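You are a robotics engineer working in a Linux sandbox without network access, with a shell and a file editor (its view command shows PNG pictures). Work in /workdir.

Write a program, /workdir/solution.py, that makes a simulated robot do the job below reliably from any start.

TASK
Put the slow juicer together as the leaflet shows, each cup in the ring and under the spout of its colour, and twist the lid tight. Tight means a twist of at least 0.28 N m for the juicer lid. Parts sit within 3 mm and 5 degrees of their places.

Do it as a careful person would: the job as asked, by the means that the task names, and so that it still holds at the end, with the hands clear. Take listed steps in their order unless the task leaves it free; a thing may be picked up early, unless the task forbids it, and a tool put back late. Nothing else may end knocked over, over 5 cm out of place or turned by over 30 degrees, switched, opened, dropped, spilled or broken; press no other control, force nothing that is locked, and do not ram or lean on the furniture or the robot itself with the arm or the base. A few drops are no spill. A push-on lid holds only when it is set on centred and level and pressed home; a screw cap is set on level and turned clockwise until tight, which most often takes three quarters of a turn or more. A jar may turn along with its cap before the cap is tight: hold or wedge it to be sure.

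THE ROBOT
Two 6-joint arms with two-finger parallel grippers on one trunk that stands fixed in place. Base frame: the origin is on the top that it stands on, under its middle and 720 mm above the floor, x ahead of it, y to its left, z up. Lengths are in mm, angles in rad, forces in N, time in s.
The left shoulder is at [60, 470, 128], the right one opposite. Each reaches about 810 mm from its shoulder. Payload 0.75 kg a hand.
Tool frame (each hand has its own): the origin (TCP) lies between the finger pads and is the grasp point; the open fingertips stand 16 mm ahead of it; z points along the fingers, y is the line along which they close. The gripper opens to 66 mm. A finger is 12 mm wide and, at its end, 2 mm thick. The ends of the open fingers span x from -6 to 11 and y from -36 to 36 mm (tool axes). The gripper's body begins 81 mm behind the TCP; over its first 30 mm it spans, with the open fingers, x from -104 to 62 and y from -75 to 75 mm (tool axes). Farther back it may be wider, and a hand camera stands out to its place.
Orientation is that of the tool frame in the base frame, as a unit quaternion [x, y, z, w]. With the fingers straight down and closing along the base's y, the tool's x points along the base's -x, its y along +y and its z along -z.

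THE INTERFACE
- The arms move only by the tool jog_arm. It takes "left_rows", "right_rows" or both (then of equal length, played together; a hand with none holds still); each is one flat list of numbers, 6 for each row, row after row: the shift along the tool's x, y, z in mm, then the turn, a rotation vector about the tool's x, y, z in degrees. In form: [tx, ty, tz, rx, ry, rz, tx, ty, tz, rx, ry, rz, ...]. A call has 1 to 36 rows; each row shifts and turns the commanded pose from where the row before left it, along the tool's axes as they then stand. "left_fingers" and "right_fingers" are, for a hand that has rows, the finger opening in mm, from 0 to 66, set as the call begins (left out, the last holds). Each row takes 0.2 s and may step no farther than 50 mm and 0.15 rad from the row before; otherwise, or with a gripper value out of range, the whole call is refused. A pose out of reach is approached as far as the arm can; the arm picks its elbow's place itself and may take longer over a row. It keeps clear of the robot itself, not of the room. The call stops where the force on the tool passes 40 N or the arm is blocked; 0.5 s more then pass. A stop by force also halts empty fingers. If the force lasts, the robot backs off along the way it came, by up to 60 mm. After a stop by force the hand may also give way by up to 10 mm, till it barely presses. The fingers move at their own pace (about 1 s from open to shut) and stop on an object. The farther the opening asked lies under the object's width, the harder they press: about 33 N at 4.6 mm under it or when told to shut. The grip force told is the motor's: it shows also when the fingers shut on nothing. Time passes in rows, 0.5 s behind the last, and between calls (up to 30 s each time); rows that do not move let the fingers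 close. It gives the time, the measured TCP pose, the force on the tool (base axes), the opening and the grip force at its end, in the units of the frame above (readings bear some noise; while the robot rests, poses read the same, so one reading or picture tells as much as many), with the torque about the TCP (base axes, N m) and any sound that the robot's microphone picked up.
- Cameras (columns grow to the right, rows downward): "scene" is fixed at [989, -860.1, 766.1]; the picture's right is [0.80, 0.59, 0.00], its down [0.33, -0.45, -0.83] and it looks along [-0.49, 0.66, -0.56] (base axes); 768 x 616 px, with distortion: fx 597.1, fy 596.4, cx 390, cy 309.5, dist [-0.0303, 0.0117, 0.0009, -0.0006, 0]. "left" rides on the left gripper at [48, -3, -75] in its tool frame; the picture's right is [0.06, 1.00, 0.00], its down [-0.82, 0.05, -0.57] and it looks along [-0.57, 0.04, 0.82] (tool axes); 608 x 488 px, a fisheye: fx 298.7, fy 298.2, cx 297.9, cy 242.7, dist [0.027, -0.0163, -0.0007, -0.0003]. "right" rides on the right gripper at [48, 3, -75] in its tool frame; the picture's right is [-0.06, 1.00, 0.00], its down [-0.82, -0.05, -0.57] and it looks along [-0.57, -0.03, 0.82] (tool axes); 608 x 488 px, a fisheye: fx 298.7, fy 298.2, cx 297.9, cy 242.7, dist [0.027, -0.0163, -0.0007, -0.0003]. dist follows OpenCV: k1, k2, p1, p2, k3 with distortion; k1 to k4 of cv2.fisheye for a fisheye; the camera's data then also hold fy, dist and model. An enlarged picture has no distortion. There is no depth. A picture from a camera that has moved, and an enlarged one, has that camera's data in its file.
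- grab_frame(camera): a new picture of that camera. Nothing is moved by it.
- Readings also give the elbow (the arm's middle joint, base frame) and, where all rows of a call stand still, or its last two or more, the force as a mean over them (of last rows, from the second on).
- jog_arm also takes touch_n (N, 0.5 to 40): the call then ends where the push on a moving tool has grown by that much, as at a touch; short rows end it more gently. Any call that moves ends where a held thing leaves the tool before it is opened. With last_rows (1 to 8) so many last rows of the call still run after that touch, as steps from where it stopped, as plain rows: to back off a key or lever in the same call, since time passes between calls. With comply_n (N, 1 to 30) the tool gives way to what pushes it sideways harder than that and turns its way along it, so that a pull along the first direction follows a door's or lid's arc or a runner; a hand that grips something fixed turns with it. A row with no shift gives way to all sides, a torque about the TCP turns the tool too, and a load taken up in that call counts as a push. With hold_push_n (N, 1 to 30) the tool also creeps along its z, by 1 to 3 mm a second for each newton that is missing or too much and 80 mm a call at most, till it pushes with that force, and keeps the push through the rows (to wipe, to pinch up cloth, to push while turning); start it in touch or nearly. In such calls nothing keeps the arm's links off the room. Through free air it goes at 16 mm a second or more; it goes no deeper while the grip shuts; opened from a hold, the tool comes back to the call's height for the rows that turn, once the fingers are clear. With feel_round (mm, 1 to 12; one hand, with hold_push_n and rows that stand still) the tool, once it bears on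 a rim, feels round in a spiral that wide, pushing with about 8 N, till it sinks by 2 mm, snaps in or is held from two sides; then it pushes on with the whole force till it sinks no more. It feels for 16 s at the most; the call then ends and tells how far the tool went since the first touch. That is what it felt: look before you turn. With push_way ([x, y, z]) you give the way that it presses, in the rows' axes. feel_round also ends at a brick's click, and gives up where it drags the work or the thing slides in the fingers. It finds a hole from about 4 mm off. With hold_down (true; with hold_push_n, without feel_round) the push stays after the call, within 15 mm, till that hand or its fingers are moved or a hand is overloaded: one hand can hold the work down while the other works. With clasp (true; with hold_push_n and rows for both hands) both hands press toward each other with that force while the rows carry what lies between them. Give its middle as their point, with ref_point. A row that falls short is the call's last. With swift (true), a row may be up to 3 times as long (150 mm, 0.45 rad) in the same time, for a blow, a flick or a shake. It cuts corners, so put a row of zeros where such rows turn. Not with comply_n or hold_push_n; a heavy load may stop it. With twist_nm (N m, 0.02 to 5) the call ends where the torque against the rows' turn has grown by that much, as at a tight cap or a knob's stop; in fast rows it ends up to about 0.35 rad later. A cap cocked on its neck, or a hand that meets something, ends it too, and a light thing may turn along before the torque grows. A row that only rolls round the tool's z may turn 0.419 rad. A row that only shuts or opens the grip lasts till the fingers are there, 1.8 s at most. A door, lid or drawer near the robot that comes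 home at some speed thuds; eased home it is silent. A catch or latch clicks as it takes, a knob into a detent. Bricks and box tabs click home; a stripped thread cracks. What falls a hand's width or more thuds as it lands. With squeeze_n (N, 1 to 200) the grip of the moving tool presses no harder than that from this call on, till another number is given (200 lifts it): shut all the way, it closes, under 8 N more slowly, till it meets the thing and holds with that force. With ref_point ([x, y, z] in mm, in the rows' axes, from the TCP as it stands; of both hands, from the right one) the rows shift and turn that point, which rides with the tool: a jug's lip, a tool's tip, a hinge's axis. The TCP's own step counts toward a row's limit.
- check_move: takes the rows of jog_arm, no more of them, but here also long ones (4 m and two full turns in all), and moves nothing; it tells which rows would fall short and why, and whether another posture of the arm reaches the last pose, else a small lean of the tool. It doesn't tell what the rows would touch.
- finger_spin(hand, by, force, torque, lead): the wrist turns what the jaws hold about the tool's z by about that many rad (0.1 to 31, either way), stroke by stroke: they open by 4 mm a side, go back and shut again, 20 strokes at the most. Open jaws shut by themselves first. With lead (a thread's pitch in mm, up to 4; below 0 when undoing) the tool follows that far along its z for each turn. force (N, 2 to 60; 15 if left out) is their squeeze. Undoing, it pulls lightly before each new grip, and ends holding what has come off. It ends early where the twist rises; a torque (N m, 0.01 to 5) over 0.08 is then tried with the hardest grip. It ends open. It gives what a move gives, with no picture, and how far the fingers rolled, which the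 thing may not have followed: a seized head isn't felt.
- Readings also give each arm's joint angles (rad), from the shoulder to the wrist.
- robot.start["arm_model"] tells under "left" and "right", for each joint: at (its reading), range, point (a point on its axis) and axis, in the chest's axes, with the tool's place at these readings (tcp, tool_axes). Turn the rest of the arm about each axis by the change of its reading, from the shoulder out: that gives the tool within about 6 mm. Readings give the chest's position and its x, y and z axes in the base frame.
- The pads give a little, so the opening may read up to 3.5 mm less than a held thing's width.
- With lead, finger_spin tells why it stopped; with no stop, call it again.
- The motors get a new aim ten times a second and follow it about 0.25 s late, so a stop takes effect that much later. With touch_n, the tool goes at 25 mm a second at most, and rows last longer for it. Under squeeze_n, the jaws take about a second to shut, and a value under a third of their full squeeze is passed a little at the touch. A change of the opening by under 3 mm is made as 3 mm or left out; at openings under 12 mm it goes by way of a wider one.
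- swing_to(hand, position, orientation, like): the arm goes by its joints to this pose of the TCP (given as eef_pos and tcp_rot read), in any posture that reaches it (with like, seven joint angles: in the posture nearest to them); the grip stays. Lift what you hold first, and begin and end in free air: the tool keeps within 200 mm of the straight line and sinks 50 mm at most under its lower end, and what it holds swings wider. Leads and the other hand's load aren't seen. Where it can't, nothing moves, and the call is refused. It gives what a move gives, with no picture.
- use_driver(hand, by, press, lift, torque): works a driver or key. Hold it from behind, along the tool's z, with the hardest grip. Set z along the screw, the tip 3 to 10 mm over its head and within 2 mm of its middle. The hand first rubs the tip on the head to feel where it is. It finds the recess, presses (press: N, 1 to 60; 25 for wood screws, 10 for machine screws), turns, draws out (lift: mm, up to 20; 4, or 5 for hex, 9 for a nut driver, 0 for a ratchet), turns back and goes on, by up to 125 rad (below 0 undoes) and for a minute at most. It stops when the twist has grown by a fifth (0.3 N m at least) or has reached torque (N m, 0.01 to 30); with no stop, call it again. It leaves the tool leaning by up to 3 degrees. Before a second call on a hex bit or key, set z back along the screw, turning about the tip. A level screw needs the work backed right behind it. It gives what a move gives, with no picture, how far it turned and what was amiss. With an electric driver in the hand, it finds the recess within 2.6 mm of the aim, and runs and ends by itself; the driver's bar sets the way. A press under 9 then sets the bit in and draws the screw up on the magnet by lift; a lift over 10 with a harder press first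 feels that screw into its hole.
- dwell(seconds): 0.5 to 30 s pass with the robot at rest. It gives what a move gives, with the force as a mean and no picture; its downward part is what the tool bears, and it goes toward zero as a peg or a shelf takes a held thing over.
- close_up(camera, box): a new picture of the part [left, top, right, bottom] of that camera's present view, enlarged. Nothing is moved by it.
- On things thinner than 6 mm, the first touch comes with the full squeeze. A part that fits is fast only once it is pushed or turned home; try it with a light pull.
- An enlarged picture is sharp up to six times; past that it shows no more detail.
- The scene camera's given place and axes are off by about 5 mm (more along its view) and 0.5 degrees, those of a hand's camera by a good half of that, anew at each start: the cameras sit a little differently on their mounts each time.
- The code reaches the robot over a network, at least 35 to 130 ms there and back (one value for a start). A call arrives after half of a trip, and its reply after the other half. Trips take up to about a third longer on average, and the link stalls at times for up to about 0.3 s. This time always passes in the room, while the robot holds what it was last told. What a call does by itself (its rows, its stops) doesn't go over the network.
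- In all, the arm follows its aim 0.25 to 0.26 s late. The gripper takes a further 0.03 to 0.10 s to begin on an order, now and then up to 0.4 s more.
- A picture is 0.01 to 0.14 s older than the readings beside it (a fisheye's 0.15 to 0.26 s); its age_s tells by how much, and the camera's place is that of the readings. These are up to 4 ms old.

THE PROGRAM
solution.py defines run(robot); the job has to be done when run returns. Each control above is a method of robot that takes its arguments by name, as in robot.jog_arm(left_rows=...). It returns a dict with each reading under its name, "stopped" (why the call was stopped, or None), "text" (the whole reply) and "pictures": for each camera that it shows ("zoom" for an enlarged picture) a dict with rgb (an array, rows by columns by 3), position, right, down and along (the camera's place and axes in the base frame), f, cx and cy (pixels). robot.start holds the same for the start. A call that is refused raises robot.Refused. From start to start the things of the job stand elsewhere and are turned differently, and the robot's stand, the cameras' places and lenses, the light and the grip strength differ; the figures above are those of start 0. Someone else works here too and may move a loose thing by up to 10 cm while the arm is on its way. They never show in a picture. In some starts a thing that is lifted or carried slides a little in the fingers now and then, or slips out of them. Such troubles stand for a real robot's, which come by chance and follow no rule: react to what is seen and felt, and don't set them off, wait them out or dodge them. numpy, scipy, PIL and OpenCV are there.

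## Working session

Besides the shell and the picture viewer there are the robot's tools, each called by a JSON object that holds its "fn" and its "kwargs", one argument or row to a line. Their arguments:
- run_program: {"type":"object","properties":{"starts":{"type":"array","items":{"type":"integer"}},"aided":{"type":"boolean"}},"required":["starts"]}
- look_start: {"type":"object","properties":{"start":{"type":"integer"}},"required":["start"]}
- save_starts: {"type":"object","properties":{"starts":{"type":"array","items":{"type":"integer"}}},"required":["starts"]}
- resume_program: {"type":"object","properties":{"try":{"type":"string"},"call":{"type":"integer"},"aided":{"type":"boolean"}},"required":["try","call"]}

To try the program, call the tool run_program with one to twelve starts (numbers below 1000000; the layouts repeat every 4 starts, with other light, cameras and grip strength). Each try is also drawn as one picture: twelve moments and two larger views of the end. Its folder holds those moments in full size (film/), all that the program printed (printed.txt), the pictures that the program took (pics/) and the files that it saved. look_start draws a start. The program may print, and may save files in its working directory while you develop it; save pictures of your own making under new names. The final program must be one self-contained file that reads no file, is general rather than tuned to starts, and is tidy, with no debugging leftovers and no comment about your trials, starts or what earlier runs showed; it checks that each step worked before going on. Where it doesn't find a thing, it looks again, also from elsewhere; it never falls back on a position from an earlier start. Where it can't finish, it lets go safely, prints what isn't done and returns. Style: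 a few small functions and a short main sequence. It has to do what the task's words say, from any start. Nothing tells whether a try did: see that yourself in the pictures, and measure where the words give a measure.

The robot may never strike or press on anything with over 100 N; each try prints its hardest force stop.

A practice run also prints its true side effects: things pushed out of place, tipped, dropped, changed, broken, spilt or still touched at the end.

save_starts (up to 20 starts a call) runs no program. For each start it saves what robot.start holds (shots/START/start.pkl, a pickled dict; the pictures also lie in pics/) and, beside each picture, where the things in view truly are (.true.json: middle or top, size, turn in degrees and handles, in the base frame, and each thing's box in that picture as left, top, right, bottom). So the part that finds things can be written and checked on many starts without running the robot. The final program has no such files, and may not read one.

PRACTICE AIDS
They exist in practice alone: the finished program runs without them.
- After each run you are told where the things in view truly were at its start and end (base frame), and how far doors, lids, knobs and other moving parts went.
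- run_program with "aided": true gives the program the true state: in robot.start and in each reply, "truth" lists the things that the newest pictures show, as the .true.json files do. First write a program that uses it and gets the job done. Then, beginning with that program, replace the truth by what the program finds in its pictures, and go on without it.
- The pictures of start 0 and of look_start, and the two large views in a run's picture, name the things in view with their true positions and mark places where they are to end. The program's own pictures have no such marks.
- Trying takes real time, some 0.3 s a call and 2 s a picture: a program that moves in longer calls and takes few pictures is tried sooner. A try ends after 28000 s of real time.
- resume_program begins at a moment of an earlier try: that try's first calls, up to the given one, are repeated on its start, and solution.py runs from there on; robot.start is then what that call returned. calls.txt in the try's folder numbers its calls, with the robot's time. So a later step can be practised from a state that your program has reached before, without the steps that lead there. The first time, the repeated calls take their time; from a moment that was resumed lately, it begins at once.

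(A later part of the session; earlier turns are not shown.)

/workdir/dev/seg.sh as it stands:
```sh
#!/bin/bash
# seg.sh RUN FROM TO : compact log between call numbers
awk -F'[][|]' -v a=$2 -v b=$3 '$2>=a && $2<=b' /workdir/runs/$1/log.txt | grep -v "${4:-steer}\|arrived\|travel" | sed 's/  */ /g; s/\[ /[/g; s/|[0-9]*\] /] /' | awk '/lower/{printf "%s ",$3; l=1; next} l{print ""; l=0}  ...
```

```bash
cd /workdir && dev/seg.sh 028_start33 218 660 steer 210
```

```text
[218] look strainer 71.4 s:87/77,80,92,88|r:82/71,73,94,79|l:93/78 [0.2 0. ] [0.3 0.4] [1.2 0.1] [1.1 0. ] [0.6 0.3] est [1.7 0.5 127.8 0.1] TRUE [2. 0. 129. 0.]
[218] OFF strainer [0.6 -0.1 0.1] [0.6 0.1]
[218] CHECKPOINT auger 218
[219] look auger 0.0 s:71/ est [84.2 -241.4 1.6 0.9] TRUE [87. -244. 8. 0.]
[219] PLAN auger 0.81 right 50.58 76.60 55.00 1
[223] look drum 30.3 l:82/81,81,71,95 [1.7 0.4] est [1.2 0.3 123.9 0.1] TRUE [1. 0. 125. 0.]
[228] look auger 25.9 s:68/|r:73/74,54,59,44,82,44 [2.7 0.5] [1.4 0. ] [1.8 0. ] est [87.8 -243.5 8.3 0. ] TRUE [87. -244. 8. 0.]
[228] look auger 26.1 s:68/|r:74/71,64,59,45,79,44 [2.8 0.6] [0.4 0. ] [0.5 0. ] est [88.1 -243.2 8.3 0. ] TRUE [87. -244. 8. 0.]
[231] look auger 20.9 s:71/|r:74/71,52,73 [1.1 0.6] [1. 0.] [1.6 0. ] est [87.5 -243.2 7.3 0. ] TRUE [87. -244. 8. 0.]
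[235] look auger 17.3 s:76/|r:63/82,84 [1.3 0.2] [0.7 0. ] [1. 0.] est [87.5 -243.8 7.2 0. ] TRUE [87. -244. 8. 0.]
[235] look auger 17.4 s:76/|r:64/81,85 [1. 0.2] [0.6 0. ] [0.7 0. ] est [87.7 -243.2 7.2 0. ] TRUE [87. -244. 8. 0.]
[235] grasp miss [0.6 1.5 0.8 0.2 -0.6 0.1]
[236] width 16.20
[239] look auger 20.3 s:64/61|r:63/75,40,55,74 [1.2 0.3] [1.8 0.9] [0.5 0. ] est [83.9 -245.3 30.6 1.4] TRUE [84. -246. 32. 1.]
[239] look auger 19.3 s:61/59|r:59/75,40,55,74 [1.1 0.3] [0.1 0.4] [0.3 0. ] est [83.9 -245.3 30.7 1.4] TRUE [84. -246. 32. 1.]
[244] look auger 72.0 s:61/79,88,75,89|l:74/80,85,76,75,98|r:62/90 [0.8 0.1] [2.1 0.4] [0.4 1.1] [0.8 0. ] [0.1 0.1] est [3.8 -0.1 241.1 1.5] TRUE [4. 1. 241. 1.]
[244] look auger 72.6 s:61/79,89,75,88|l:74/80,86,76,75,98|r:63/93 [0.8 0.2] [2. 0.3] [0.1 0.1] [0.3 0. ] [0. 0.2] est [3.8 -0. 241.1 1.6] TRUE [4. 1. 241. 1.]
[244] OFF auger [4.9 102.1 1.5] [4.9 -0.3]
[251] look auger 71.1 s:66/76,80,74,89|l:78/80,81,75,83,93|r:58/90,88 [0.4 0.1] [0.9 0.2] [0.2 0.5] [0.8 0. ] [0.1 0.2] est [1. 2.3 183. 0.6] TRUE [1. 2. 184. 0.]
[251] look auger 71.1 s:66/76,79,76,89|l:76/79,79,77,82,92|r:58/91,88 [0.4 0. ] [0.9 0.1] [0. 0.] [0.3 0. ] [0.1 0.2] est [0.9 2.3 183. 0.6] TRUE [1. 2. 184. 0.]
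[251] OFF auger [2.9 44. 0.6] [1.2 2.7]
[253] CHECKPOINT lined up auger 253
42.48 40.19 36.31 32.85 28.31 27.83 27.41 27.40 27.39 
[264] look auger 68.7 s:71/77,80,70,91|l:74/78,74,74,91,93|r:59/84,90 [0.1 0.1] [0.3 0.1] [0.2 1.5] [1. 0.] [0.1 0. ] est [0.2 0.8 166.9 1.2] TRUE [0. 1. 167. 1.]
[264] look auger 67.8 s:69/77,81,71,88|l:73/79,75,71,89,93|r:57/84,90 [0.1 0.1] [0.2 0.1] [0. 0.1] [0.4 0. ] [0. 0.] est [0.2 0.8 166.9 1.2] TRUE [0. 1. 167. 1.]
[264] OFF auger [0.2 27.9 1.2] [0.2 -0.1]
27.78 
[269] look auger 67.9 s:62/77,78,71,89|l:73/78,75,77,83,93|r:64/86,87 [0.2 0.1] [0.3 0.2] [0.2 2.6] [0.8 0. ] [0.1 0.2] est [1.4 1.7 166.8 1.8] TRUE [1. 1. 165. 3.]
[269] look auger 68.3 s:65/76,78,73,86|l:76/77,76,77,86,93|r:64/87,83 [0.3 0.1] [0.3 0.2] [0. 0.1] [0.4 0. ] [0. 0.1] est [1.2 1.6 166.8 2.4] TRUE [1. 1. 165. 3.]
[269] OFF auger [0.9 27.8 1.8] [0.7 0.5]
27.05 
[274] look auger 68.6 s:69/75,80,73,86|l:75/80,75,76,85,93|r:54/85,90 [0.1 0. ] [0.2 0.1] [0.2 2.3] [0.8 0. ] [0. 0.1] est [0.6 1.2 166.4 1.1] TRUE [1. 1. 166. 2.]
[274] look auger 69.7 s:69/75,79,74,84|l:77/80,76,76,87,93|r:62/83,90 [0.1 0. ] [0.2 0.1] [0. 0.1] [0.3 0. ] [0. 0.] est [0.6 1.1 166.5 1.4] TRUE [1. 1. 166. 2.]
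[274] look auger 69.5 s:68/75,80,73,86|l:78/79,76,76,86,93|r:64/83,88 [0.2 0. ] [0.1 0.2] [0. 0.] [0.8 0. ] [0. 0.1] est [0.5 1.2 166.5 1.4] TRUE [1. 1. 166. 2.]
[274] look auger 69.8 s:70/75,79,74,84|l:76/80,76,76,87,93|r:64/83,89 [0.2 0. ] [0.1 0.2] [0. 0.] [0.3 0. ] [0. 0.] est [0.6 1.1 166.5 1.4] TRUE [1. 1. 166. 2.]
[274] OFF auger [0.2 27.5 1.4] [0.2 0.2]
26.33 26.31 
[280] look auger 67.7 s:67/74,78,74,88|l:78/79,72,76,87,93|r:55/83,81 [0.1 0. ] [0.5 0.3] [0.3 1.5] [1. 0.] [0. 0.] est [0.3 1. 165.6 1.2] TRUE [0. 1. 166. 1.]
[280] look auger 68.2 s:66/74,78,74,85|l:79/80,72,76,86,93|r:60/83,83 [0.1 0. ] [0.5 0.2] [0. 0.1] [0.4 0. ] [0. 0.] est [0.3 0.9 165.6 1.4] TRUE [0. 1. 166. 1.]
[280] OFF auger [0.5 26.6 1.2] [0.5 0.1]
19.87 15.62 8.86 8.57 8.57 
[289] look auger 67.1 s:69/75,79,73,91|l:75/76,76,74,82|r:77/73,86 [0.9 0.1] [0.7 0.2] [1. 1.7] [0.7 0. ] [0. 0.] est [0.7 1.4 147.8 2.4] TRUE [1. 1. 147. 3.]
[289] look auger 67.9 s:70/76,79,73,91|l:76/76,77,75,82|r:79/74,87 [0.9 0.1] [0.7 0.2] [0. 0.1] [0.2 0. ] [0. 0.] est [0.7 1.3 147.8 2.5] TRUE [1. 1. 147. 3.]
[289] OFF auger [0.4 8.8 2.4] [-0.4 -0. ]
8.26 
[293] look auger 67.6 s:70/73,81,75,86|l:75/78,77,74,89|r:74/74,83 [0.4 0.1] [0.3 0.1] [0.4 0.1] [1.2 0. ] [0. 0.] est [1. 1.2 147.7 2.5] TRUE [1. 1. 146. 3.]
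[293] OFF auger [0.4 8.7 2.5] [-0.4 -0.1]
8.48 
[297] look auger 65.9 s:68/74,78,74,88|l:76/77,73,75,85|r:72/71,86 [0.2 0. ] [0.2 0. ] [0. 0.3] [1.2 0. ] [0.1 0.1] est [1.3 1.1 147.7 2.6] TRUE [1. 1. 146. 3.]
[297] look auger 66.6 s:69/75,79,74,88|l:74/77,73,74,86|r:76/71,88 [0.2 0. ] [0.2 0. ] [0. 0.1] [0.3 0. ] [0. 0.] est [1.3 1.1 147.7 2.7] TRUE [1. 1. 146. 3.]
[297] OFF auger [0.4 8.7 2.6] [-0.4 0.1]
8.56 
[301] look auger 67.0 s:66/76,79,72,90|l:76/78,76,74,92|r:69/71,87 [0.3 0. ] [0.7 0. ] [0.1 0.2] [1.2 0. ] [0. 0.1] est [1.4 1.1 147.7 2.8] TRUE [1. 1. 146. 3.]
[301] look auger 66.9 s:65/75,80,73,90|l:76/78,75,74,92|r:71/69,87 [0.2 0. ] [0.6 0. ] [0. 0.1] [0.3 0. ] [0. 0.] est [1.4 1.1 147.7 2.9] TRUE [1. 1. 146. 3.]
[301] OFF auger [0.4 8.7 2.8] [-0.4 -0. ]
8.27 7.71 
[306] look auger 51.7 s:68/68,82,72,31|l:78/66,72,71,36|r:69/72,86 [1.7 0.3] [2. 0.2] [0.3 1.5] [3.2 0. ] [0.2 0.3] est [1.2 1. 147.4 2.4] TRUE [1. 1. 146. 3.]
[306] look auger 50.6 s:64/68,82,70,28|l:77/67,71,75,35|r:66/69,85 [1.7 0.3] [1.9 0.2] [0.1 0.1] [0.9 0. ] [0.1 0.2] est [1.1 0.9 147.4 2.5] TRUE [1. 1. 146. 3.]
[306] OFF auger [0.3 8.4 2.4] [-0.3 0.1]
7.88 
[310] look auger 51.2 s:67/67,81,72,33|l:77/68,77,73,30|r:64/73,82 [0.3 0.1] [0.3 0.1] [0.1 0.6] [3.3 0. ] [0.1 0.2] est [1.2 0.9 147.2 2.6] TRUE [1. 1. 146. 3.]
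[310] look auger 53.2 s:66/67,81,73,34|l:83/69,78,73,33|r:70/71,83 [0.4 0.1] [0.2 0.1] [0. 0.1] [0.8 0. ] [0.1 0.2] est [1.2 0.8 147.3 2.6] TRUE [1. 1. 146. 3.]
[310] look auger 51.4 s:66/66,82,73,32|l:78/65,79,74,30|r:67/72,82 [0.7 0.1] [0.3 0.1] [0. 0.] [3.4 0. ] [0.1 0.2] est [1.1 0.9 147.3 2.6] TRUE [1. 1. 146. 3.]
[310] look auger 52.1 s:66/68,81,72,34|l:79/67,79,74,33|r:65/71,82 [0.6 0.1] [0.3 0.2] [0. 0.1] [0.8 0. ] [0.1 0.2] est [1.1 0.9 147.2 2.6] TRUE [1. 1. 146. 3.]
[310] OFF auger [0.5 8.3 2.6] [-0.4 -0.3]
7.95 
[314] look auger 53.4 s:70/69,82,74,32|l:85/69,77,74,37|r:69/68,78 [0.4 0.1] [0.3 0. ] [0.1 0.2] [3.3 0. ] [0.1 0.1] est [1.1 1. 146.9 2.4] TRUE [1. 0. 146. 3.]
[314] look auger 52.6 s:70/70,82,73,27|l:84/68,78,73,38|r:69/66,78 [0.4 0.1] [0.3 0. ] [0. 0.] [0.7 0. ] [0. 0.] est [1.1 1. 146.9 2.4] TRUE [1. 0. 146. 3.]
[314] OFF auger [0.3 7.9 2.4] [-0.3 0. ]
7.55 
[318] look auger 51.7 s:64/71,82,72,20|l:84/69,78,73,41|r:76/66,72 [0.4 0.1] [0.5 0.1] [0.2 0.5] [3.7 0. ] [0. 0.2] est [1. 1.1 146.8 2.4] TRUE [1. 1. 146. 3.]
[318] look auger 51.2 s:63/72,83,72,23|l:84/70,76,73,37|r:73/65,74 [0.4 0. ] [0.4 0.1] [0. 0.] [0.8 0. ] [0. 0.1] est [1.1 1.1 146.8 2.4] TRUE [1. 1. 146. 3.]
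[318] OFF auger [0.4 7.8 2.4] [-0.4 0. ]
[328] look auger 40.8 s:35/37,45,44,85|l:78/72,79,73,35,37|r:73/91,87 [0.3 0.1] [1. 0.5] [0.8 1.1] [1.1 0. ] [0.1 0.1] est [1.9 3.7 183.5 1.1] TRUE [2. 4. 183. 1.]
[328] look auger 41.7 s:37/38,43,42,88|l:77/73,81,74,36,42|r:71/93,87 [0.3 0.1] [0.9 0.5] [0. 0.] [0.2 0. ] [0. 0.1] est [1.8 3.7 183.4 1.1] TRUE [2. 4. 183. 1.]
[328] OFF auger [3.8 44.5 1.1] [2.3 3. ]
[332] CHECKPOINT lined up auger 332
42.95 39.12 36.41 31.14 31.40 30.74 29.51 28.60 27.20 
[343] BADLOOK auger 40.3 s:32/37,45,40,89|l:70/72,80,75,41,32|r:68/90,86 [0.1 0. ] [1.3 0.3] [0.3 1.7] [0.9 0. ] [0.1 0.1] est [0.6 2.1 166.8 2.3] TRUE [0. 2. 165. 3.]
[343] BADLOOK auger 41.0 s:32/37,42,41,88|l:71/72,80,75,44,38|r:71/89,85 [0.1 0.1] [1.2 0.3] [0. 0.1] [0.1 0. ] [0. 0.] est [0.6 2.1 166.8 2.4] TRUE [0. 2. 165. 3.]
[343] look auger 50.7 s:70/65,77,70,29|l:74/70,78,75,41,35|r:66/90,88 [0.4 0.1] [1.5 0.4] [0.3 0.4] [3.5 0. ] [0. 0.] est [0.5 2. 166.6 2.6] TRUE [0. 2. 165. 3.]
[343] look auger 50.3 s:67/69,79,70,26|l:74/69,79,75,39,32|r:59/90,88 [0.4 0.1] [1.4 0.4] [0. 0.] [1. 0.] [0.1 0. ] est [0.4 1.9 166.6 2.7] TRUE [0. 2. 165. 3.]
[343] OFF auger [0.6 27.6 2.6] [-0.5 0.3]
27.58 
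[348] BADLOOK auger 36.5 s:30/38,41,37,88|l:64/71,76,75,36,42|r:55/82,92 [0.1 0. ] [0.7 0.2] [0.4 1. ] [0.9 0. ] [0.1 0.1] est [0.1 1.6 166.6 0.8] TRUE [0. 2. 167. 2.]
[348] look auger 39.1 s:41/38,42,40,89|l:75/71,74,75,37,45|r:52/83,93 [0.2 0.1] [0.6 0.2] [0.6 1.2] [0.2 0. ] [0. 0.1] est [1.9 -1.5 165.9 2.7] TRUE [0. 2. 167. 2.]
[348] look auger 38.8 s:42/38,41,39,89|l:73/72,76,75,36,45|r:48/84,94 [0.4 0.1] [0.7 0.1] [0.1 0.1] [0.9 0. ] [0.1 0.1] est [1.9 -1.4 165.8 2.7] TRUE [0. 2. 167. 2.]
[348] look auger 37.8 s:38/38,39,42,89|l:72/72,75,76,36,45|r:46/82,91 [0.5 0.1] [0.6 0.2] [0. 0.3] [0.1 0. ] [0. 0.1] est [2.4 -1.8 165.3 2.1] TRUE [0. 2. 167. 2.]
[348] OFF auger [4. 26.9 2.7] [2. -3.5]
26.49 
[353] look auger 34.1 s:35/34,46,44,84|l:65/71,76,74,33,34|r:47/70,85 [0.2 0.1] [0.5 0.1] [0.8 1.8] [0.9 0. ] [0.1 0.1] est [2.4 0.5 165.6 0.9] TRUE [1. 2. 166. 2.]
[353] look auger 35.4 s:35/34,41,43,88|l:74/72,77,74,35,31|r:51/73,85 [0.2 0.1] [0.5 0.1] [0.2 0.5] [0.1 0. ] [0.1 0. ] est [1.5 0.3 165.8 2.3] TRUE [1. 2. 166. 2.]
[353] BADLOOK auger 36.6 s:32/35,42,44,89|l:75/72,77,74,32,37|r:59/72,84 [0.5 0.1] [0.5 0.1] [0. 0.1] [1. 0.] [0.1 0.1] est [1.5 0.3 165.8 2.4] TRUE [1. 2. 166. 2.]
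[353] look auger 37.2 s:42/35,43,46,88|l:76/73,76,74,33,43|r:43/72,85 [0.7 0.2] [0.5 0.1] [0.1 0.2] [0. 0.] [0. 0.1] est [2. -0.3 166. 2.7] TRUE [1. 2. 166. 2.]
[353] OFF auger [2.4 27. 2.7] [1.2 -2.1]
26.72 
[358] look auger 35.9 s:44/35,44,43,88|l:68/72,73,75,35,53|r:44/67,86 [0.2 0. ] [0.5 0.3] [0.5 0.9] [1.1 0. ] [0.1 0. ] est [1.7 0.4 165.3 0.2] TRUE [0. 1. 166. 1.]
[358] BADLOOK auger 38.2 s:30/35,43,44,88|l:77/72,74,75,37,53|r:69/68,86 [0.2 0. ] [0.5 0.3] [0.1 0.1] [0.4 0. ] [0. 0.] est [0.6 1.2 166.4 1.6] TRUE [0. 1. 166. 1.]
[358] OFF auger [1.8 26.3 0.2] [1.8 0.3]
[359] TROUBLE a place is out of the right arm's reach
[359] CHECKPOINT trouble 359
[362] look motor 16.6 r:79/58,70,34,99 [11.3 2.4] est [0. 0. 0. 0.] TRUE [0. 0. 0. 0.]
[373] look lid 22.8 l:67/55,89,77,87 [13.4 2.5] est [-78.3 399.2 8. 0. ] TRUE [-82. 401. 8. 0.]
[374] look motor 24.8 r:73/65,76,75,84 [15.4 2.2] est [0. 0. 0. 0.] TRUE [0. 0. 0. 0.]
[374] CHECKPOINT auger 374
[375] look auger 0.0 s:73/ est [98.8 -238.8 0.7 0.7] TRUE [98. -240. 8. 0.]
[375] PLAN auger 0.80 right 50.23 76.60 55.00 1
[379] look drum 28.6 l:84/79,81,63,83 [12.6 3. ] est [1. 0.5 123.8 0.1] TRUE [1. 1. 125. 0.]
[384] look auger 24.6 s:66/|r:43/72,62,66,56,81,57 [7.9 0.7] [1.1 0. ] [0.4 0. ] est [102.5 -243.1 7.5 0. ] TRUE [98. -240. 8. 0.]
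[384] look auger 26.4 s:66/|r:62/70,63,65,57,82,62 [8.2 0.7] [0.1 0. ] [0.3 0. ] est [99.4 -239.6 1.2 0. ] TRUE [98. -240. 8. 0.]
[388] look auger 17.7 s:67/|r:57/70,82 [3.3 0.6] [1.2 0. ] [0.8 0. ] est [99.2 -239.4 2.5 0. ] TRUE [98. -240. 8. 0.]
[388] look auger 16.6 s:66/|r:57/68,78 [3.1 0.5] [0.5 0. ] [0.5 0. ] est [99. -239.5 3. 0. ] TRUE [98. -240. 8. 0.]
[392] look auger 10.1 s:60/|r:55/71,71 [2.4 0.6] [0.6 0. ] [1.3 0. ] est [98.7 -239.5 2.7 0. ] TRUE [98. -240. 8. 0.]
[392] look auger 9.9 s:61/|r:53/71,71 [2.6 0.6] [0.5 0. ] [0.5 0. ] est [98.6 -239.4 3.3 0. ] TRUE [98. -240. 8. 0.]
[392] grasp miss [0.5 0.2 0.5 1.1 -0.5 -0.1]
[393] width 13.80
[396] look auger 18.5 s:62/29|r:59/72,64,71,77 [2.3 0.4] [2.7 0.9] [1.3 0. ] est [97.7 -239.7 26.6 1.4] TRUE [97. -241. 32. 1.]
[396] look auger 16.8 s:60/35|r:58/76,62,39,80 [0.1 0.3] [1.2 0.7] [0.8 0. ] est [105.4 -250.4 32.8 17.8] TRUE [97. -241. 32. 1.]
[401] look auger 46.8 s:44/45,43,49,90|l:78/83,83,71,64,97|r:58/41,46 [0.9 0.3] [9.8 0.9] [0.5 0.2] [1.1 0. ] [0.1 0.2] est [1.4 -5.3 245.1 0.5] TRUE [-2. 0. 243. 1.]
[401] look auger 48.1 s:33/45,45,48,90|l:82/82,85,72,65,97|r:53/85 [0.9 0.3] [8.9 1. ] [0.2 0.6] [0.7 0. ] [0.2 0.2] est [1.7 -5.9 244.9 0.5] TRUE [-2. 0. 243. 1.]
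[401] look auger 49.5 s:44/45,44,49,90|l:84/83,84,72,69,96|r:56/81 [1.2 0.4] [8. 0.7] [0.1 0.2] [1.1 0. ] [0.1 0.1] est [1.4 -5.8 244.8 0.6] TRUE [-2. 0. 243. 1.]
[401] look auger 48.5 s:40/45,42,48,90|l:81/82,84,71,72,96|r:54/88 [1.2 0.4] [8.2 0.5] [0. 0.1] [0.5 0. ] [0.1 0.2] est [1.3 -5.6 244.8 0.5] TRUE [-2. 0. 243. 1.]
[401] OFF auger [5.6 105.8 0.6] [1.5 -5.4]
[411] look auger 40.3 s:40/34,45,45,39|l:69/79,78,73,77,90|r:46/88,91 [0.3 0. ] [6. 1.2] [0.7 0.8] [0.6 0. ] [0.2 0.2] est [-0.8 6.1 178.4 1.8] TRUE [-2. 7. 179. 1.]
[411] look auger 59.1 s:58/71,79,70,28|l:77/78,76,73,82,92|r:53/89,91 [0.2 0. ] [6.7 1.5] [0.6 0.2] [3.4 0. ] [0.1 0.1] est [-1.8 6.3 178.6 1.5] TRUE [-2. 7. 179. 1.]
[411] look auger 53.6 s:50/79,53,50,32|l:79/82,77,72,79,92|r:60/91,88 [0.5 0.1] [7.7 2. ] [0.3 0.7] [3.1 0. ] [0.3 0.2] est [-2.2 6.8 178.7 1.4] TRUE [-2. 7. 179. 1.]
[411] look auger 59.8 s:59/72,81,72,27|l:75/78,76,73,80,90|r:58/91,87 [0.2 0. ] [7.4 1.9] [0.1 0.3] [1.1 0. ] [0.2 0.1] est [-1.9 6.5 178.6 1.5] TRUE [-2. 7. 179. 1.]
[411] OFF auger [5.7 39.6 1.5] [-1.7 5.4]
[413] CHECKPOINT lined up auger 413
41.74 40.91 40.12 39.02 34.48 32.73 29.70 27.72 27.50 27.39 27.38 
[426] BADLOOK auger 46.7 s:32/36,39,41,88|l:80/79,76,75,84,89|r:61/88,89 [0.4 0.1] [0.7 0.1] [0.4 2. ] [1. 0.] [0. 0.2] est [0.3 0.4 166.9 0.5] TRUE [0. 1. 168. 0.]
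[426] BADLOOK auger 47.3 s:30/36,42,41,88|l:80/79,75,75,84,89|r:66/88,88 [0.4 0.1] [0.7 0.1] [0. 0.1] [0.3 0. ] [0. 0.1] est [0.2 0.2 166.8 0.7] TRUE [0. 1. 168. 0.]
[426] BADLOOK auger 47.8 s:30/36,40,41,88|l:80/79,77,76,84,89|r:66/88,89 [0.6 0.1] [0.9 0.2] [0. 0.1] [1. 0.] [0. 0.2] est [0.2 0.2 166.8 0.7] TRUE [0. 1. 168. 0.]
[426] BADLOOK auger 47.7 s:28/39,42,42,88|l:77/79,75,76,84,89|r:65/88,87 [0.6 0.1] [0.9 0.2] [0.1 0.1] [0.1 0. ] [0.1 0.1] est [0.2 0.2 166.8 0.8] TRUE [0. 1. 168. 0.]
[426] OFF auger [2.2 27.8 1.5] [1.2 1.8]
[432] look auger 61.0 s:70/72,78,71,21|l:75/80,80,77,84,92|r:57/89,85 [0.3 0. ] [0.3 0. ] [0.2 1.1] [3.5 0. ] [0. 0.1] est [1.4 1.1 180.1 1.6] TRUE [1. 1. 180. 2.]
[432] look auger 59.8 s:68/72,78,70,20|l:72/80,81,77,84,92|r:53/86,88 [0.3 0. ] [0.3 0. ] [0. 0.] [0.8 0. ] [0. 0.] est [1.4 1.1 180. 1.7] TRUE [1. 1. 180. 2.]
[432] OFF auger [0.9 41.1 1.6] [0.9 0.1]
[432] CHECKPOINT lined up auger 432
41.07 41.24 36.59 35.78 34.28 32.48 30.57 30.34 30.39 29.34 27.15 26.82 26.71 
[447] BADLOOK auger 42.9 s:22/35,38,42,90|l:56/75,73,79,84,93|r:67/86,82 [0.3 0.1] [0.8 0.1] [1. 0.2] [1. 0.] [0. 0.1] est [0.8 4. 166.7 0.5] TRUE [0. 3. 164. 4.]
[447] BADLOOK auger 45.6 s:28/35,41,43,89|l:79/78,73,78,88,93|r:56/86,82 [0.3 0.1] [0.8 0.1] [0.1 0.2] [0.1 0. ] [0.1 0.1] est [0.6 2.9 166.7 3.9] TRUE [0. 3. 164. 4.]
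[447] BADLOOK auger 46.5 s:26/36,42,45,90|l:78/77,73,78,89,93|r:59/85,82 [0.4 0.1] [0.9 0.2] [0. 0.1] [0.9 0. ] [0.1 0.1] est [0.7 3. 166.6 3.9] TRUE [0. 3. 164. 4.]
[447] BADLOOK auger 45.8 s:28/36,42,43,90|l:79/78,72,78,87,93|r:57/87,82 [0.4 0.1] [0.9 0.2] [0. 0.2] [0.1 0. ] [0. 0.1] est [0.7 2.9 166.6 4. ] TRUE [0. 3. 164. 4.]
< truncated lines 145-148 >
...k auger 48.0 s:34/36,42,43,89|l:71/80,80,76,84,90|r:60/92,87 [0.4 0.1] [0.2 0.1] [0.1 0.2] [1.1 0. ] [0.2 0.2] est [1.4 -0.4 181.8 2.1] TRUE [1. 0. 181. 2.]
[453] BADLOOK auger 47.5 s:31/37,42,44,89|l:69/79,78,77,84,90|r:59/91,89 [0.4 0.1] [0.2 0.1] [0. 0.] [0.3 0. ] [0.1 0.1] est [1.4 -0.5 181.8 2.2] TRUE [1. 0. 181. 2.]
[453] OFF auger [2.4 42.8 2.3] [0.4 -2.3]
[455] CHECKPOINT lined up auger 455
43.26 40.69 37.56 35.68 31.54 30.94 30.76 28.08 27.17 27.17 27.60 
[468] BADLOOK auger 45.7 s:19/36,41,42,89|l:83/77,74,75,87,89|r:60/88,85 [0.2 0. ] [0.5 0.1] [0.3 1.7] [0.9 0. ] [0.1 0.1] est [0.4 1.5 166.8 2. ] TRUE [0. 2. 166. 2.]
[468] BADLOOK auger 46.7 s:19/36,43,44,89|l:82/78,74,77,88,89|r:62/87,85 [0.2 0. ] [0.4 0.1] [0.1 0.2] [0.2 0. ] [0. 0.] est [0.4 1.3 166.8 2.3] TRUE [0. 2. 166. 2.]
[468] BADLOOK auger 46.6 s:19/36,41,45,89|l:81/79,74,76,89,89|r:61/87,85 [0.4 0.1] [0.6 0.2] [0. 0.1] [1. 0.] [0.1 0.1] est [0.4 1.4 166.8 2.3] TRUE [0. 2. 166. 2.]
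[468] BADLOOK auger 46.3 s:21/35,42,45,89|l:83/79,73,77,87,89|r:59/87,83 [0.4 0.1] [0.7 0.2] [0. 0.] [0.2 0. ] [0. 0.] est [0.3 1.4 166.8 2.4] TRUE [0. 2. 166. 2.]
[468] OFF auger [2.1 27.7 0.3] [0.8 2. ]
[473] BADLOOK auger 47.9 s:31/38,40,48,88|l:73/80,78,78,78,90|r:57/90,87 [0.3 0. ] [0.3 0.1] [0.1 1. ] [1. 0.] [0.2 0.1] est [1.3 1.5 182.9 1.7] TRUE [1. 2. 182. 2.]
[473] BADLOOK auger 48.9 s:30/39,43,47,91|l:77/81,78,78,80,90|r:56/88,89 [0.2 0. ] [0.3 0.1] [0.1 0. ] [0.1 0. ] [0.1 0. ] est [1.4 0.9 182.8 2.1] TRUE [1. 2. 182. 2.]
[473] BADLOOK auger 48.3 s:32/39,42,44,88|l:79/80,78,79,79,90|r:56/88,87 [0.5 0.1] [0.4 0.2] [0.1 0.2] [1. 0.] [0.2 0.1] est [1.8 0.8 182.7 2.1] TRUE [1. 2. 182. 2.]
[473] look auger 47.3 s:33/39,41,44,89|l:76/79,78,77,81,90|r:54/88,87 [0.5 0.1] [0.4 0.2] [0. 0.1] [0.2 0. ] [0. 0.] est [1.8 0.8 182.7 2.1] TRUE [1. 2. 182. 2.]
[473] OFF auger [1.5 43.7 2.1] [1.3 -0.7]
[476] CHECKPOINT lined up auger 476
43.56 43.66 37.87 33.37 31.31 28.31 27.48 27.07 27.39 27.44 
[488] BADLOOK auger 45.7 s:20/37,43,42,88|l:77/77,74,79,84,89|r:58/91,82 [0.5 0. ] [0.6 0.3] [0.5 1.3] [0.9 0. ] [0.1 0. ] est [-0.2 1.1 167. 1. ] TRUE [-1. 1. 167. 1.]
[488] BADLOOK auger 45.7 s:25/37,42,44,88|l:74/77,73,78,82,89|r:59/91,82 [0.4 0. ] [0.5 0.3] [0.1 0.2] [0.2 0. ] [0.1 0. ] est [-0.2 0.6 166.9 1.4] TRUE [-1. 1. 167. 1.]
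[488] BADLOOK auger 45.7 s:21/36,44,43,88|l:73/77,74,78,82,89|r:62/90,82 [0.5 0. ] [0.7 0.4] [0.1 0.1] [0.9 0. ] [0.1 0. ] est [-0.4 0.6 166.9 1.4] TRUE [-1. 1. 167. 1.]
[488] BADLOOK auger 45.4 s:25/37,46,42,88|l:72/77,75,77,82,89|r:57/91,82 [0.5 0. ] [0.6 0.4] [0. 0.1] [0.1 0. ] [0. 0.] est [-0.3 0.6 166.9 1.4] TRUE [-1. 1. 167. 1.]
[488] OFF auger [2. 27.5 0.8] [0.6 1.9]
[489] TROUBLE the auger did not go in
[489] CHECKPOINT trouble 489
[497] look lid 26.0 l:68/77,78,84,99 [10.1 2.8] est [-78.3 399.2 8. 0. ] TRUE [-82. 401. 8. 0.]
[498] look motor 21.0 r:68/68,79,81,51 [11.1 1. ] est [0. 0. 0. 0.] TRUE [0. 0. 0. 0.]
[498] CHECKPOINT auger 498
[502] look drum 25.0 l:84/82,68,23,72,92 [9.8 2.5] est [1.1 0.7 123.9 0.1] TRUE [1. 1. 125. 0.]
[506] look drum 31.2 r:67/65,78,75,54,55,58,76 [7. 1.] est [1.1 0.7 123.9 0.1] TRUE [1. 1. 125. 0.]
[509] BADLOOK auger 48.4 s:31/35,32,39,89|l:53/76,67,76,91|r:36/78,71,69,74,58 [0.9 0.3] [0.4 0.1] [0.7 0.4] [1. 0.] [0.1 0.1] est [0.1 -0.4 139.5 0.4] TRUE [9. 7. 149. 17.]
[509] BADLOOK auger 50.7 s:28/36,32,38,89|l:52/75,67,77,91|r:66/78,71,69,71,56 [1. 0.3] [0.4 0.2] [0.4 0.3] [0.2 0. ] [0.1 0. ] est [-6.3 -4. 139.7 7.6] TRUE [9. 7. 149. 17.]
[509] BADLOOK auger 47.4 s:28/35,33,38,89|l:55/75,67,76,92|r:35/79,72,69,79,43 [1. 0.3] [1.6 0.4] [0.7 0.4] [1. 0.] [0.1 0.1] est [0. -0.4 139.5 0.4] TRUE [9. 7. 149. 17.]
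[509] look auger 51.3 s:34/36,33,39,89|l:48/75,68,77,92|r:63/79,72,70,79,43 [1.1 0.3] [1.5 0.4] [0.4 0.3] [0.1 0. ] [0.1 0.1] est [-8.3 -8.6 139.8 12.1] TRUE [9. 7. 149. 17.]
[509] OFF auger [4.5 0.8 12.1] [-0.4 -4.5]
[510] PLAN auger 0.70 right 66.33 76.60 55.00 1
[516] look auger 26.4 s:37/31,32,36,29,82|r:62/66,73,67,75,82,57 [3.1 0.5] [0.7 0.5] [0.7 0. ] est [-8.1 -9.2 139.7 11.7] TRUE [9. 7. 149. 17.]
[516] BADLOOK auger 26.4 s:40/29,36,41,88,39|r:56/67,69,67,74,57 [3.1 0.6] [0.6 0.1] [0.9 0. ] est [-12.2 -13.2 137.5 17. ] TRUE [9. 7. 149. 17.]
[519] BADLOOK auger 37.0 s:35/72,70,59,28,36|r:50/68,70,68,76,59,55 [0.9 0.1] [1.1 0.7] [3.7 0. ] est [-6.6 -8.7 139.3 11. ] TRUE [9. 7. 149. 17.]
[519] BADLOOK auger 36.7 s:31/71,68,64,29,32|r:62/69,72,69,79,54 [0.8 0.1] [0.2 0.2] [0.8 0. ] est [-18.6 -17.6 151.7 14.5] TRUE [9. 7. 149. 17.]
[519] BADLOOK auger 37.5 s:32/72,70,59,27,37|r:54/68,70,67,76,63,55 [1. 0.1] [0.9 0.7] [3.7 0. ] est [-7.4 -9.2 140.1 11.9] TRUE [9. 7. 149. 17.]
[519] BADLOOK auger 36.6 s:28/71,69,64,29,34|r:52/68,67,69,79,59,55 [0.9 0.1] [1.4 0.7] [0.8 0. ] est [-16.3 -9.9 150.3 13.2] TRUE [9. 7. 149. 17.]
[519] TROUBLE the auger is not where it should be
[519] CHECKPOINT trouble 519
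[524] look lid 24.3 l:67/72,78,84,83 [8.6 2.8] est [-78.3 399.2 8. 0. ] TRUE [-82. 401. 8. 0.]
[525] look motor 21.2 r:72/68,80,73,46 [7.8 0.7] est [0. 0. 0. 0.] TRUE [0. 0. 0. 0.]
[525] CHECKPOINT auger 525
[529] look drum 30.6 l:77/84,71,59,72,97 [7.6 2.7] est [1. 0.7 123.8 0.1] TRUE [1. 1. 125. 0.]
[533] look drum 30.4 r:67/68,67,79,55,43,63,79 [4.2 1. ] est [1. 0.7 123.8 0.1] TRUE [1. 1. 125. 0.]
[536] BADLOOK auger 50.2 s:21/36,31,40,86|l:54/75,69,75,92|r:58/77,70,70,74,61 [1.9 0.1] [0.5 0.2] [1.3 1.5] [1. 0.] [0.1 0. ] est [-0.8 0. 137.8 1.5] TRUE [9. 7. 149. 17.]
[536] BADLOOK auger 48.8 s:25/36,30,39,88|l:47/74,70,74,93|r:48/75,73,73,74,61 [1.9 0.1] [0.4 0.2] [1.4 0.6] [0.1 0. ] [0.1 0. ] est [2.4 5. 144.9 1.9] TRUE [9. 7. 149. 17.]
[536] BADLOOK auger 49.0 s:28/35,31,39,86|l:54/75,69,75,93|r:46/78,71,70,78,48 [2.2 0.2] [1.5 0.4] [0.3 0.2] [1. 0.] [0.1 0. ] est [-0.1 -0.2 139. 0.2] TRUE [9. 7. 149. 17.]
[536] BADLOOK auger 50.7 s:39/37,30,40,88|l:49/74,68,74,94|r:54/78,70,70,79,51 [2.2 0.2] [1.5 0.4] [0.4 0.2] [0.2 0. ] [0.1 0. ] est [-11.3 -6.8 140.2 12.3] TRUE [9. 7. 149. 17.]
[536] OFF auger [0. 0. 0.] [0. 0.]
[539] BADLOOK auger 62.1 s:27/70,68,69,27|l:44/73,72,75,93|r:47/79,69,69,77,63 [1.7 0.1] [0.5 0.2] [0.4 0.7] [3.7 0. ] [0.1 0.1] est [-8.5 -9.5 139.4 12.3] TRUE [9. 7. 149. 17.]
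[539] BADLOOK auger 65.6 s:38/73,70,70,27|l:50/73,70,76,93|r:55/80,68,69,79,63 [1.7 0.1] [0.5 0.2] [0.3 0.2] [0.8 0. ] [0. 0.1] est [-10.5 -14.1 131.8 19.2] TRUE [9. 7. 149. 17.]
[539] BADLOOK auger 51.8 s:35/36,32,41,91|l:48/74,72,74,94|r:48/81,68,69,79,64 [2.1 0.2] [1.6 0.4] [0.5 0.4] [1. 0.] [0. 0.1] est [-8.1 -8.5 139.8 11.3] TRUE [9. 7. 149. 17.]
[539] look auger 52.3 s:34/35,26,41,92|l:49/75,69,74,93|r:64/80,69,70,79,63 [2.1 0.1] [1.4 0.4] [0.4 0.6] [0.3 0. ] [0.1 0. ] est [-21.4 0.2 140.2 20.3] TRUE [9. 7. 149. 17.]
[539] OFF auger [6.9 1.2 20.3] [-6.7 -1.3]
[540] PLAN auger 0.70 right 66.99 76.60 55.00 1
[546] BADLOOK auger 22.9 s:36/31,35,34,27,75|r:58/65,69,72,71,55 [2.6 0.6] [1.2 0.2] [0.3 0. ] est [-21.3 -1. 140.9 20.3] TRUE [9. 7. 149. 17.]
[546] BADLOOK auger 24.0 s:37/31,39,34,31,79|r:57/62,69,72,70,55 [2.6 0.6] [0.9 0.6] [0.2 0. ] est [-21.8 -2.5 139.7 24.1] TRUE [9. 7. 149. 17.]
[546] BADLOOK auger 25.2 s:38/32,36,38,34,80|r:54/65,69,73,70,55 [2.6 0.6] [1.4 0.3] [0.1 0. ] est [-21.4 -1.2 140.9 20.4] TRUE [9. 7. 149. 17.]
[546] BADLOOK auger 24.8 s:40/31,37,38,33,79|r:57/64,68,72,70,54 [2.6 0.6] [0.3 0.2] [0. 0.] est [-22.4 2.7 136.6 27.2] TRUE [9. 7. 149. 17.]
[546] TROUBLE the auger is not where it should be
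[546] CHECKPOINT trouble 546
[551] look lid 25.1 l:70/71,67,82,95 [6.7 2.6] est [-78.3 399.2 8. 0. ] TRUE [-82. 401. 8. 0.]
[552] look motor 21.1 r:71/70,81,77,33 [3.9 0.8] est [0. 0. 0. 0.] TRUE [0. 0. 0. 0.]
[552] CHECKPOINT auger 552
[556] look drum 26.6 l:74/82,60,57,71,99 [6.9 2.3] est [1. 0.6 123.7 0. ] TRUE [1. 1. 125. 0.]
[560] look drum 30.9 r:67/68,79,67,52,60,60,68 [3.5 0.9] est [1. 0.6 123.7 0. ] TRUE [1. 1. 125. 0.]
[563] BADLOOK auger 48.4 s:26/38,31,38,88|l:49/74,69,77,92|r:43/77,70,68,73,61 [0.8 0.3] [0.5 0.2] [0.8 0.2] [1. 0.] [0.1 0. ] est [0.4 -0.8 139. 0.2] TRUE [9. 7. 149. 17.]
[563] BADLOOK auger 50.7 s:35/37,31,38,88|l:54/74,69,77,92|r:47/78,73,69,73,61 [0.8 0.3] [0.5 0.2] [0.2 0.1] [0.2 0. ] [0. 0.] est [-9.2 -2.3 144. 10.5] TRUE [9. 7. 149. 17.]
[563] BADLOOK auger 65.3 s:30/72,66,68,32|l:50/74,69,78,93|r:52/79,71,68,87,63 [1. 0.3] [1.6 0.4] [0.4 0.9] [3.8 0. ] [0.3 0.1] est [0.5 0.7 139.3 0.9] TRUE [9. 7. 149. 17.]
[563] look auger 67.5 s:35/72,67,69,30|l:50/74,70,78,94|r:61/79,75,67,87,66 [1. 0.3] [1.6 0.4] [0.6 0.6] [0.7 0. ] [0. 0.] est [-10.2 -5.5 146.4 6.4] TRUE [9. 7. 149. 17.]
[563] OFF auger [8.5 7.4 6.4] [-8.4 -1.1]
[564] PLAN auger 0.70 right 67.13 76.60 55.00 1
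[570] BADLOOK auger 21.5 s:33/32,38,35,48,57|r:55/61,68,64,80,54 [2.8 0.5] [1.1 0.1] [0.5 0. ] est [-11.1 -4.8 146.9 6.4] TRUE [9. 7. 149. 17.]
[570] BADLOOK auger 24.3 s:33/31,38,40,70,58|r:54/60,67,65,80,54 [2.9 0.6] [0.1 0.5] [0.4 0. ] est [-16.1 -11.4 149.9 10.3] TRUE [9. 7. 149. 17.]
[570] BADLOOK auger 24.2 s:31/35,37,39,36,82|r:55/61,68,63,80,55 [2.8 0.5] [1.1 1.1] [0.2 0. ] est [-10.2 -5.2 146.6 7.5] TRUE [9. 7. 149. 17.]
[570] BADLOOK auger 24.1 s:36/32,39,38,66,56|r:58/60,67,65,79,54 [2.9 0.6] [0.5 0.1] [0.7 0. ] est [-16.1 -11.4 149.7 10.2] TRUE [9. 7. 149. 17.]
[570] TROUBLE the auger is not where it should be
[570] CHECKPOINT trouble 570
[575] look lid 26.5 l:68/75,87,85,82 [6.6 2.6] est [-78.3 399.2 8. 0. ] TRUE [-82. 401. 8. 0.]
[576] look motor 22.9 r:71/71,82,78,56 [4.7 0.9] est [0. 0. 0. 0.] TRUE [0. 0. 0. 0.]
[576] CHECKPOINT auger 576
[580] look drum 26.6 l:77/81,67,50,69,91 [6.2 2.4] est [0.9 0.7 123.8 0. ] TRUE [1. 1. 125. 0.]
[584] look drum 31.0 r:65/68,77,74,55,48,61,79 [3.8 1. ] est [0.9 0.7 123.8 0. ] TRUE [1. 1. 125. 0.]
[587] BADLOOK auger 64.9 s:32/72,68,67,32|l:55/75,69,76,95|r:48/76,74,68,75,62 [0.8 0.1] [0.6 0.2] [0.5 0.6] [3.7 0. ] [0.1 0. ] est [0.5 0.1 139.3 0.6] TRUE [9. 7. 149. 17.]
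[587] look auger 65.8 s:36/73,68,68,31|l:46/74,68,76,94|r:61/77,74,69,73,63 [0.8 0.1] [0.5 0.2] [0.3 0.2] [0.7 0. ] [0. 0.] est [6.9 5.9 140.2 11.4] TRUE [9. 7. 149. 17.]
[587] OFF auger [2.5 1.2 11.4] [-0.7 2.4]
[588] PLAN auger 0.71 right 66.81 76.60 55.00 1
[594] BADLOOK auger 23.8 s:33/32,38,37,67,49|r:54/58,68,72,79,71 [1.8 0.4] [0.7 0.3] [0.6 0. ] est [6.7 5.4 139.6 11. ] TRUE [9. 7. 149. 17.]
[594] look auger 31.7 s:78/37,39,35,73,48|r:63/58,71,72,80,73 [1.7 0.4] [0.1 0.1] [0.5 0. ] est [10.5 10.2 159.1 16.8] TRUE [9. 7. 149. 17.]
[597] look auger 33.0 s:74/36,43,99,38,30,82|r:49/74,75,87,63 [0.1 0.2] [0.9 0.1] [0.4 0. ] est [10.3 9.4 159.5 16.7] TRUE [9. 7. 149. 17.]
[597] look auger 32.6 s:72/37,41,99,39,30,82|r:46/76,76,86,61 [0.2 0.2] [0.1 0. ] [0.3 0. ] est [10.4 9.3 159.6 16.7] TRUE [9. 7. 149. 17.]
[601] look auger 23.4 s:65/36,44,99,38,29,82|r:47/75,86,84 [0.8 0.3] [2.8 0.5] [0.2 0. ] est [8.4 9.7 161.7 16.7] TRUE [7. 9. 152. 16.]
[601] look auger 23.8 s:61/35,43,99,36,30,82|r:57/77,87,78 [0.8 0.3] [0. 0.] [0. 0.] est [6.9 11.9 158.2 16. ] TRUE [7. 9. 152. 16.]
[605] BADLOOK auger 19.8 s:56/34,42,99,37,32,83|r:45/88,59,68 [1. 0.4] [0.6 0.7] [0.3 0. ] est [8. 9.3 162. 16.2] TRUE [6. 9. 152. 16.]
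[605] BADLOOK auger 21.3 s:48/34,43,99,39,32,83|r:58/92,60,69 [1. 0.4] [0.1 0.1] [0.3 0. ] est [7.6 10.8 163.2 20.4] TRUE [6. 9. 152. 16.]
[605] BADLOOK auger 20.6 s:48/33,42,99,38,32,83|r:47/90,67,67 [1.2 0.5] [1. 0.2] [0.3 0. ] est [8.5 9.3 160.8 16.8] TRUE [6. 9. 152. 16.]
[605] look auger 22.5 s:58/35,42,99,39,32,82|r:59/89,65,70 [1.3 0.5] [0.8 0.7] [0.2 0. ] est [7.6 10.7 163.3 20. ] TRUE [6. 9. 152. 16.]
[610] grasp miss [-0.9 1.4 -0.7 0.2 0.4 0.2]
[611] width 14.00
[614] BADLOOK auger 24.7 s:46/29,43,90,41,32,81|r:52/94,68,64,60 [0.5 0.2] [2.7 3.3] [0.4 0. ] est [7.3 10. 186.8 19.3] TRUE [5. 10. 176. 16.]
[614] look auger 25.6 s:63/29,41,90,39,32,81|r:59/93,68,64,56 [0.3 0.2] [0.2 0.1] [0.4 0. ] est [7.7 9.3 187. 19.6] TRUE [5. 10. 176. 16.]
[614] look auger 25.5 s:59/30,43,90,41,33,80|r:56/93,67,62,57 [0.6 0.1] [0.1 0.1] [0.4 0. ] est [7.7 9.2 187. 19.7] TRUE [5. 10. 176. 16.]
[614] look auger 25.0 s:62/29,42,90,40,32,79|r:56/94,67,59,56 [0.6 0.2] [0.3 1. ] [0.4 0. ] est [7.7 9.5 187.1 19.8] TRUE [5. 10. 176. 16.]
[619] look auger 47.9 s:50/44,46,49,88|l:65/84,85,75,79,94|r:64/ [0.6 0.1] [3. 0.7] [0.5 1.4] [1. 0.] [0.2 0.1] est [4.1 -0.1 242.1 1.4] TRUE [1. 1. 238. 4.]
[619] look auger 49.7 s:47/44,50,49,88|l:80/84,84,76,80,93|r:62/ [0.7 0.1] [3.4 0.6] [0.2 0.2] [0.6 0. ] [0.1 0.1] est [3.9 -2.5 242.1 4.3] TRUE [1. 1. 238. 4.]
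[619] look auger 49.2 s:41/44,51,49,88|l:78/84,85,75,80,93|r:63/ [0.8 0.1] [6.5 2.6] [0.1 0.2] [1. 0.] [0.2 0.1] est [3.8 -2.4 242.1 4.1] TRUE [1. 1. 238. 4.]
[619] look auger 50.0 s:55/44,52,49,88|l:80/84,85,75,81,93|r:60/ [1. 0.1] [6.6 2.6] [0.3 0.8] [0.5 0. ] [0.1 0.1] est [4.3 -2.5 242. 4.4] TRUE [1. 1. 238. 4.]
[619] OFF auger [4. 103. 4.4] [3.9 0.8]
[626] look auger 48.2 s:43/71,77,58,29|l:77/80,80,79,86,94|r:59/46,36 [0.4 0.1] [2. 0.3] [1. 0.9] [3.3 0. ] [0.3 0. ] est [-0. 1.5 180. 1.3] TRUE [-2. 4. 181. 1.]
[626] look auger 57.2 s:46/71,77,64,32|l:76/80,79,79,86,94|r:50/92,74 [0.5 0.1] [2.2 0.3] [0.9 0.8] [0.9 0. ] [0. 0.] est [-0.1 1.6 180. 1.3] TRUE [-2. 4. 181. 1.]
[626] look auger 52.4 s:67/69,75,57,30|l:67/81,81,78,86,94|r:57/64,57 [0.6 0.1] [6.1 3.5] [0.4 1.5] [3.3 0. ] [0.3 0. ] est [-1.8 3.5 180.8 0.8] TRUE [-2. 4. 181. 1.]
[626] look auger 57.1 s:64/73,77,60,29|l:62/80,80,78,87,94|r:59/85,74 [0.6 0.1] [5.2 3. ] [0.9 1. ] [0.9 0. ] [0. 0.] est [-2.1 3.3 181.3 1.8] TRUE [-2. 4. 181. 1.]
[626] OFF auger [0.8 41. 1.3] [0.4 0.7]
[626] CHECKPOINT lined up auger 626
41.01 37.57 34.01 32.29 32.20 32.11 32.00 
[635] look auger 46.4 s:34/37,39,45,88|l:73/82,78,80,89,93|r:44/87,72 [0.1 0. ] [0.5 0.2] [0.5 0.4] [1.1 0. ] [0.1 0.1] est [0.7 2.3 171.4 0.4] TRUE [-1. 4. 173. 1.]
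[635] BADLOOK auger 47.2 s:31/38,39,48,89|l:68/82,77,81,89,93|r:57/87,70 [0.1 0. ] [0.4 0.1] [0.8 0.7] [0.2 0. ] [0.1 0. ] est [0.4 2.2 171.3 0.5] TRUE [-1. 4. 173. 1.]
[635] OFF auger [2.4 32.4 0.4] [1. 2.2]
21.66 18.03 14.29 6.89 3.88 1.30 0.40 -0.53 
[647] look auger 51.7 s:72/73,78,59,27|l:83/74,79,80,92|r:--/57,73,71 [0.2 0. ] [0.9 0.6] [0.8 0.3] [3.2 0. ] [0.1 0.1] est [-0.2 0.1 138.5 0.6] TRUE [-1. 0. 139. 1.]
[647] OFF auger [0.3 -0.5 0.6] [0.2 0.2]
[653] look auger 67.6 s:70/71,85,59,30|l:83/72,83,83,83|r:61/61,73,84,53 [0.1 0. ] [0.8 0.7] [1.1 0.1] [3.6 0. ] [0.2 0.1] est [0. 0.1 137.9 0.1] TRUE [0. 0. 139. 0.]
[653] look auger 67.8 s:70/72,85,61,31|l:83/71,83,84,82|r:59/63,72,84,50 [0.1 0. ] [0.7 0.7] [0.1 0. ] [0.8 0. ] [0.1 0. ] est [0. 0. 137.8 0.1] TRUE [0. 0. 139. 0.]
[653] OFF auger [0.1 -1.1 0.1] [-0.1 0. ]
[654] CHECKPOINT lid 654
[655] look lid 0.0 s:90/ est [-77.4 397.7 9.4 0. ] TRUE [-82. 401. 8. 0.]
[655] PLAN lid 0.97 left -68.75 -71.40 70.00 1
[659] look drum 36.2 r:68/66,80,77,54,79,60,76 [1.1 0.6] est [0.8 0.8 123.9 0.1] TRUE [1. 1. 125. 0.]
```

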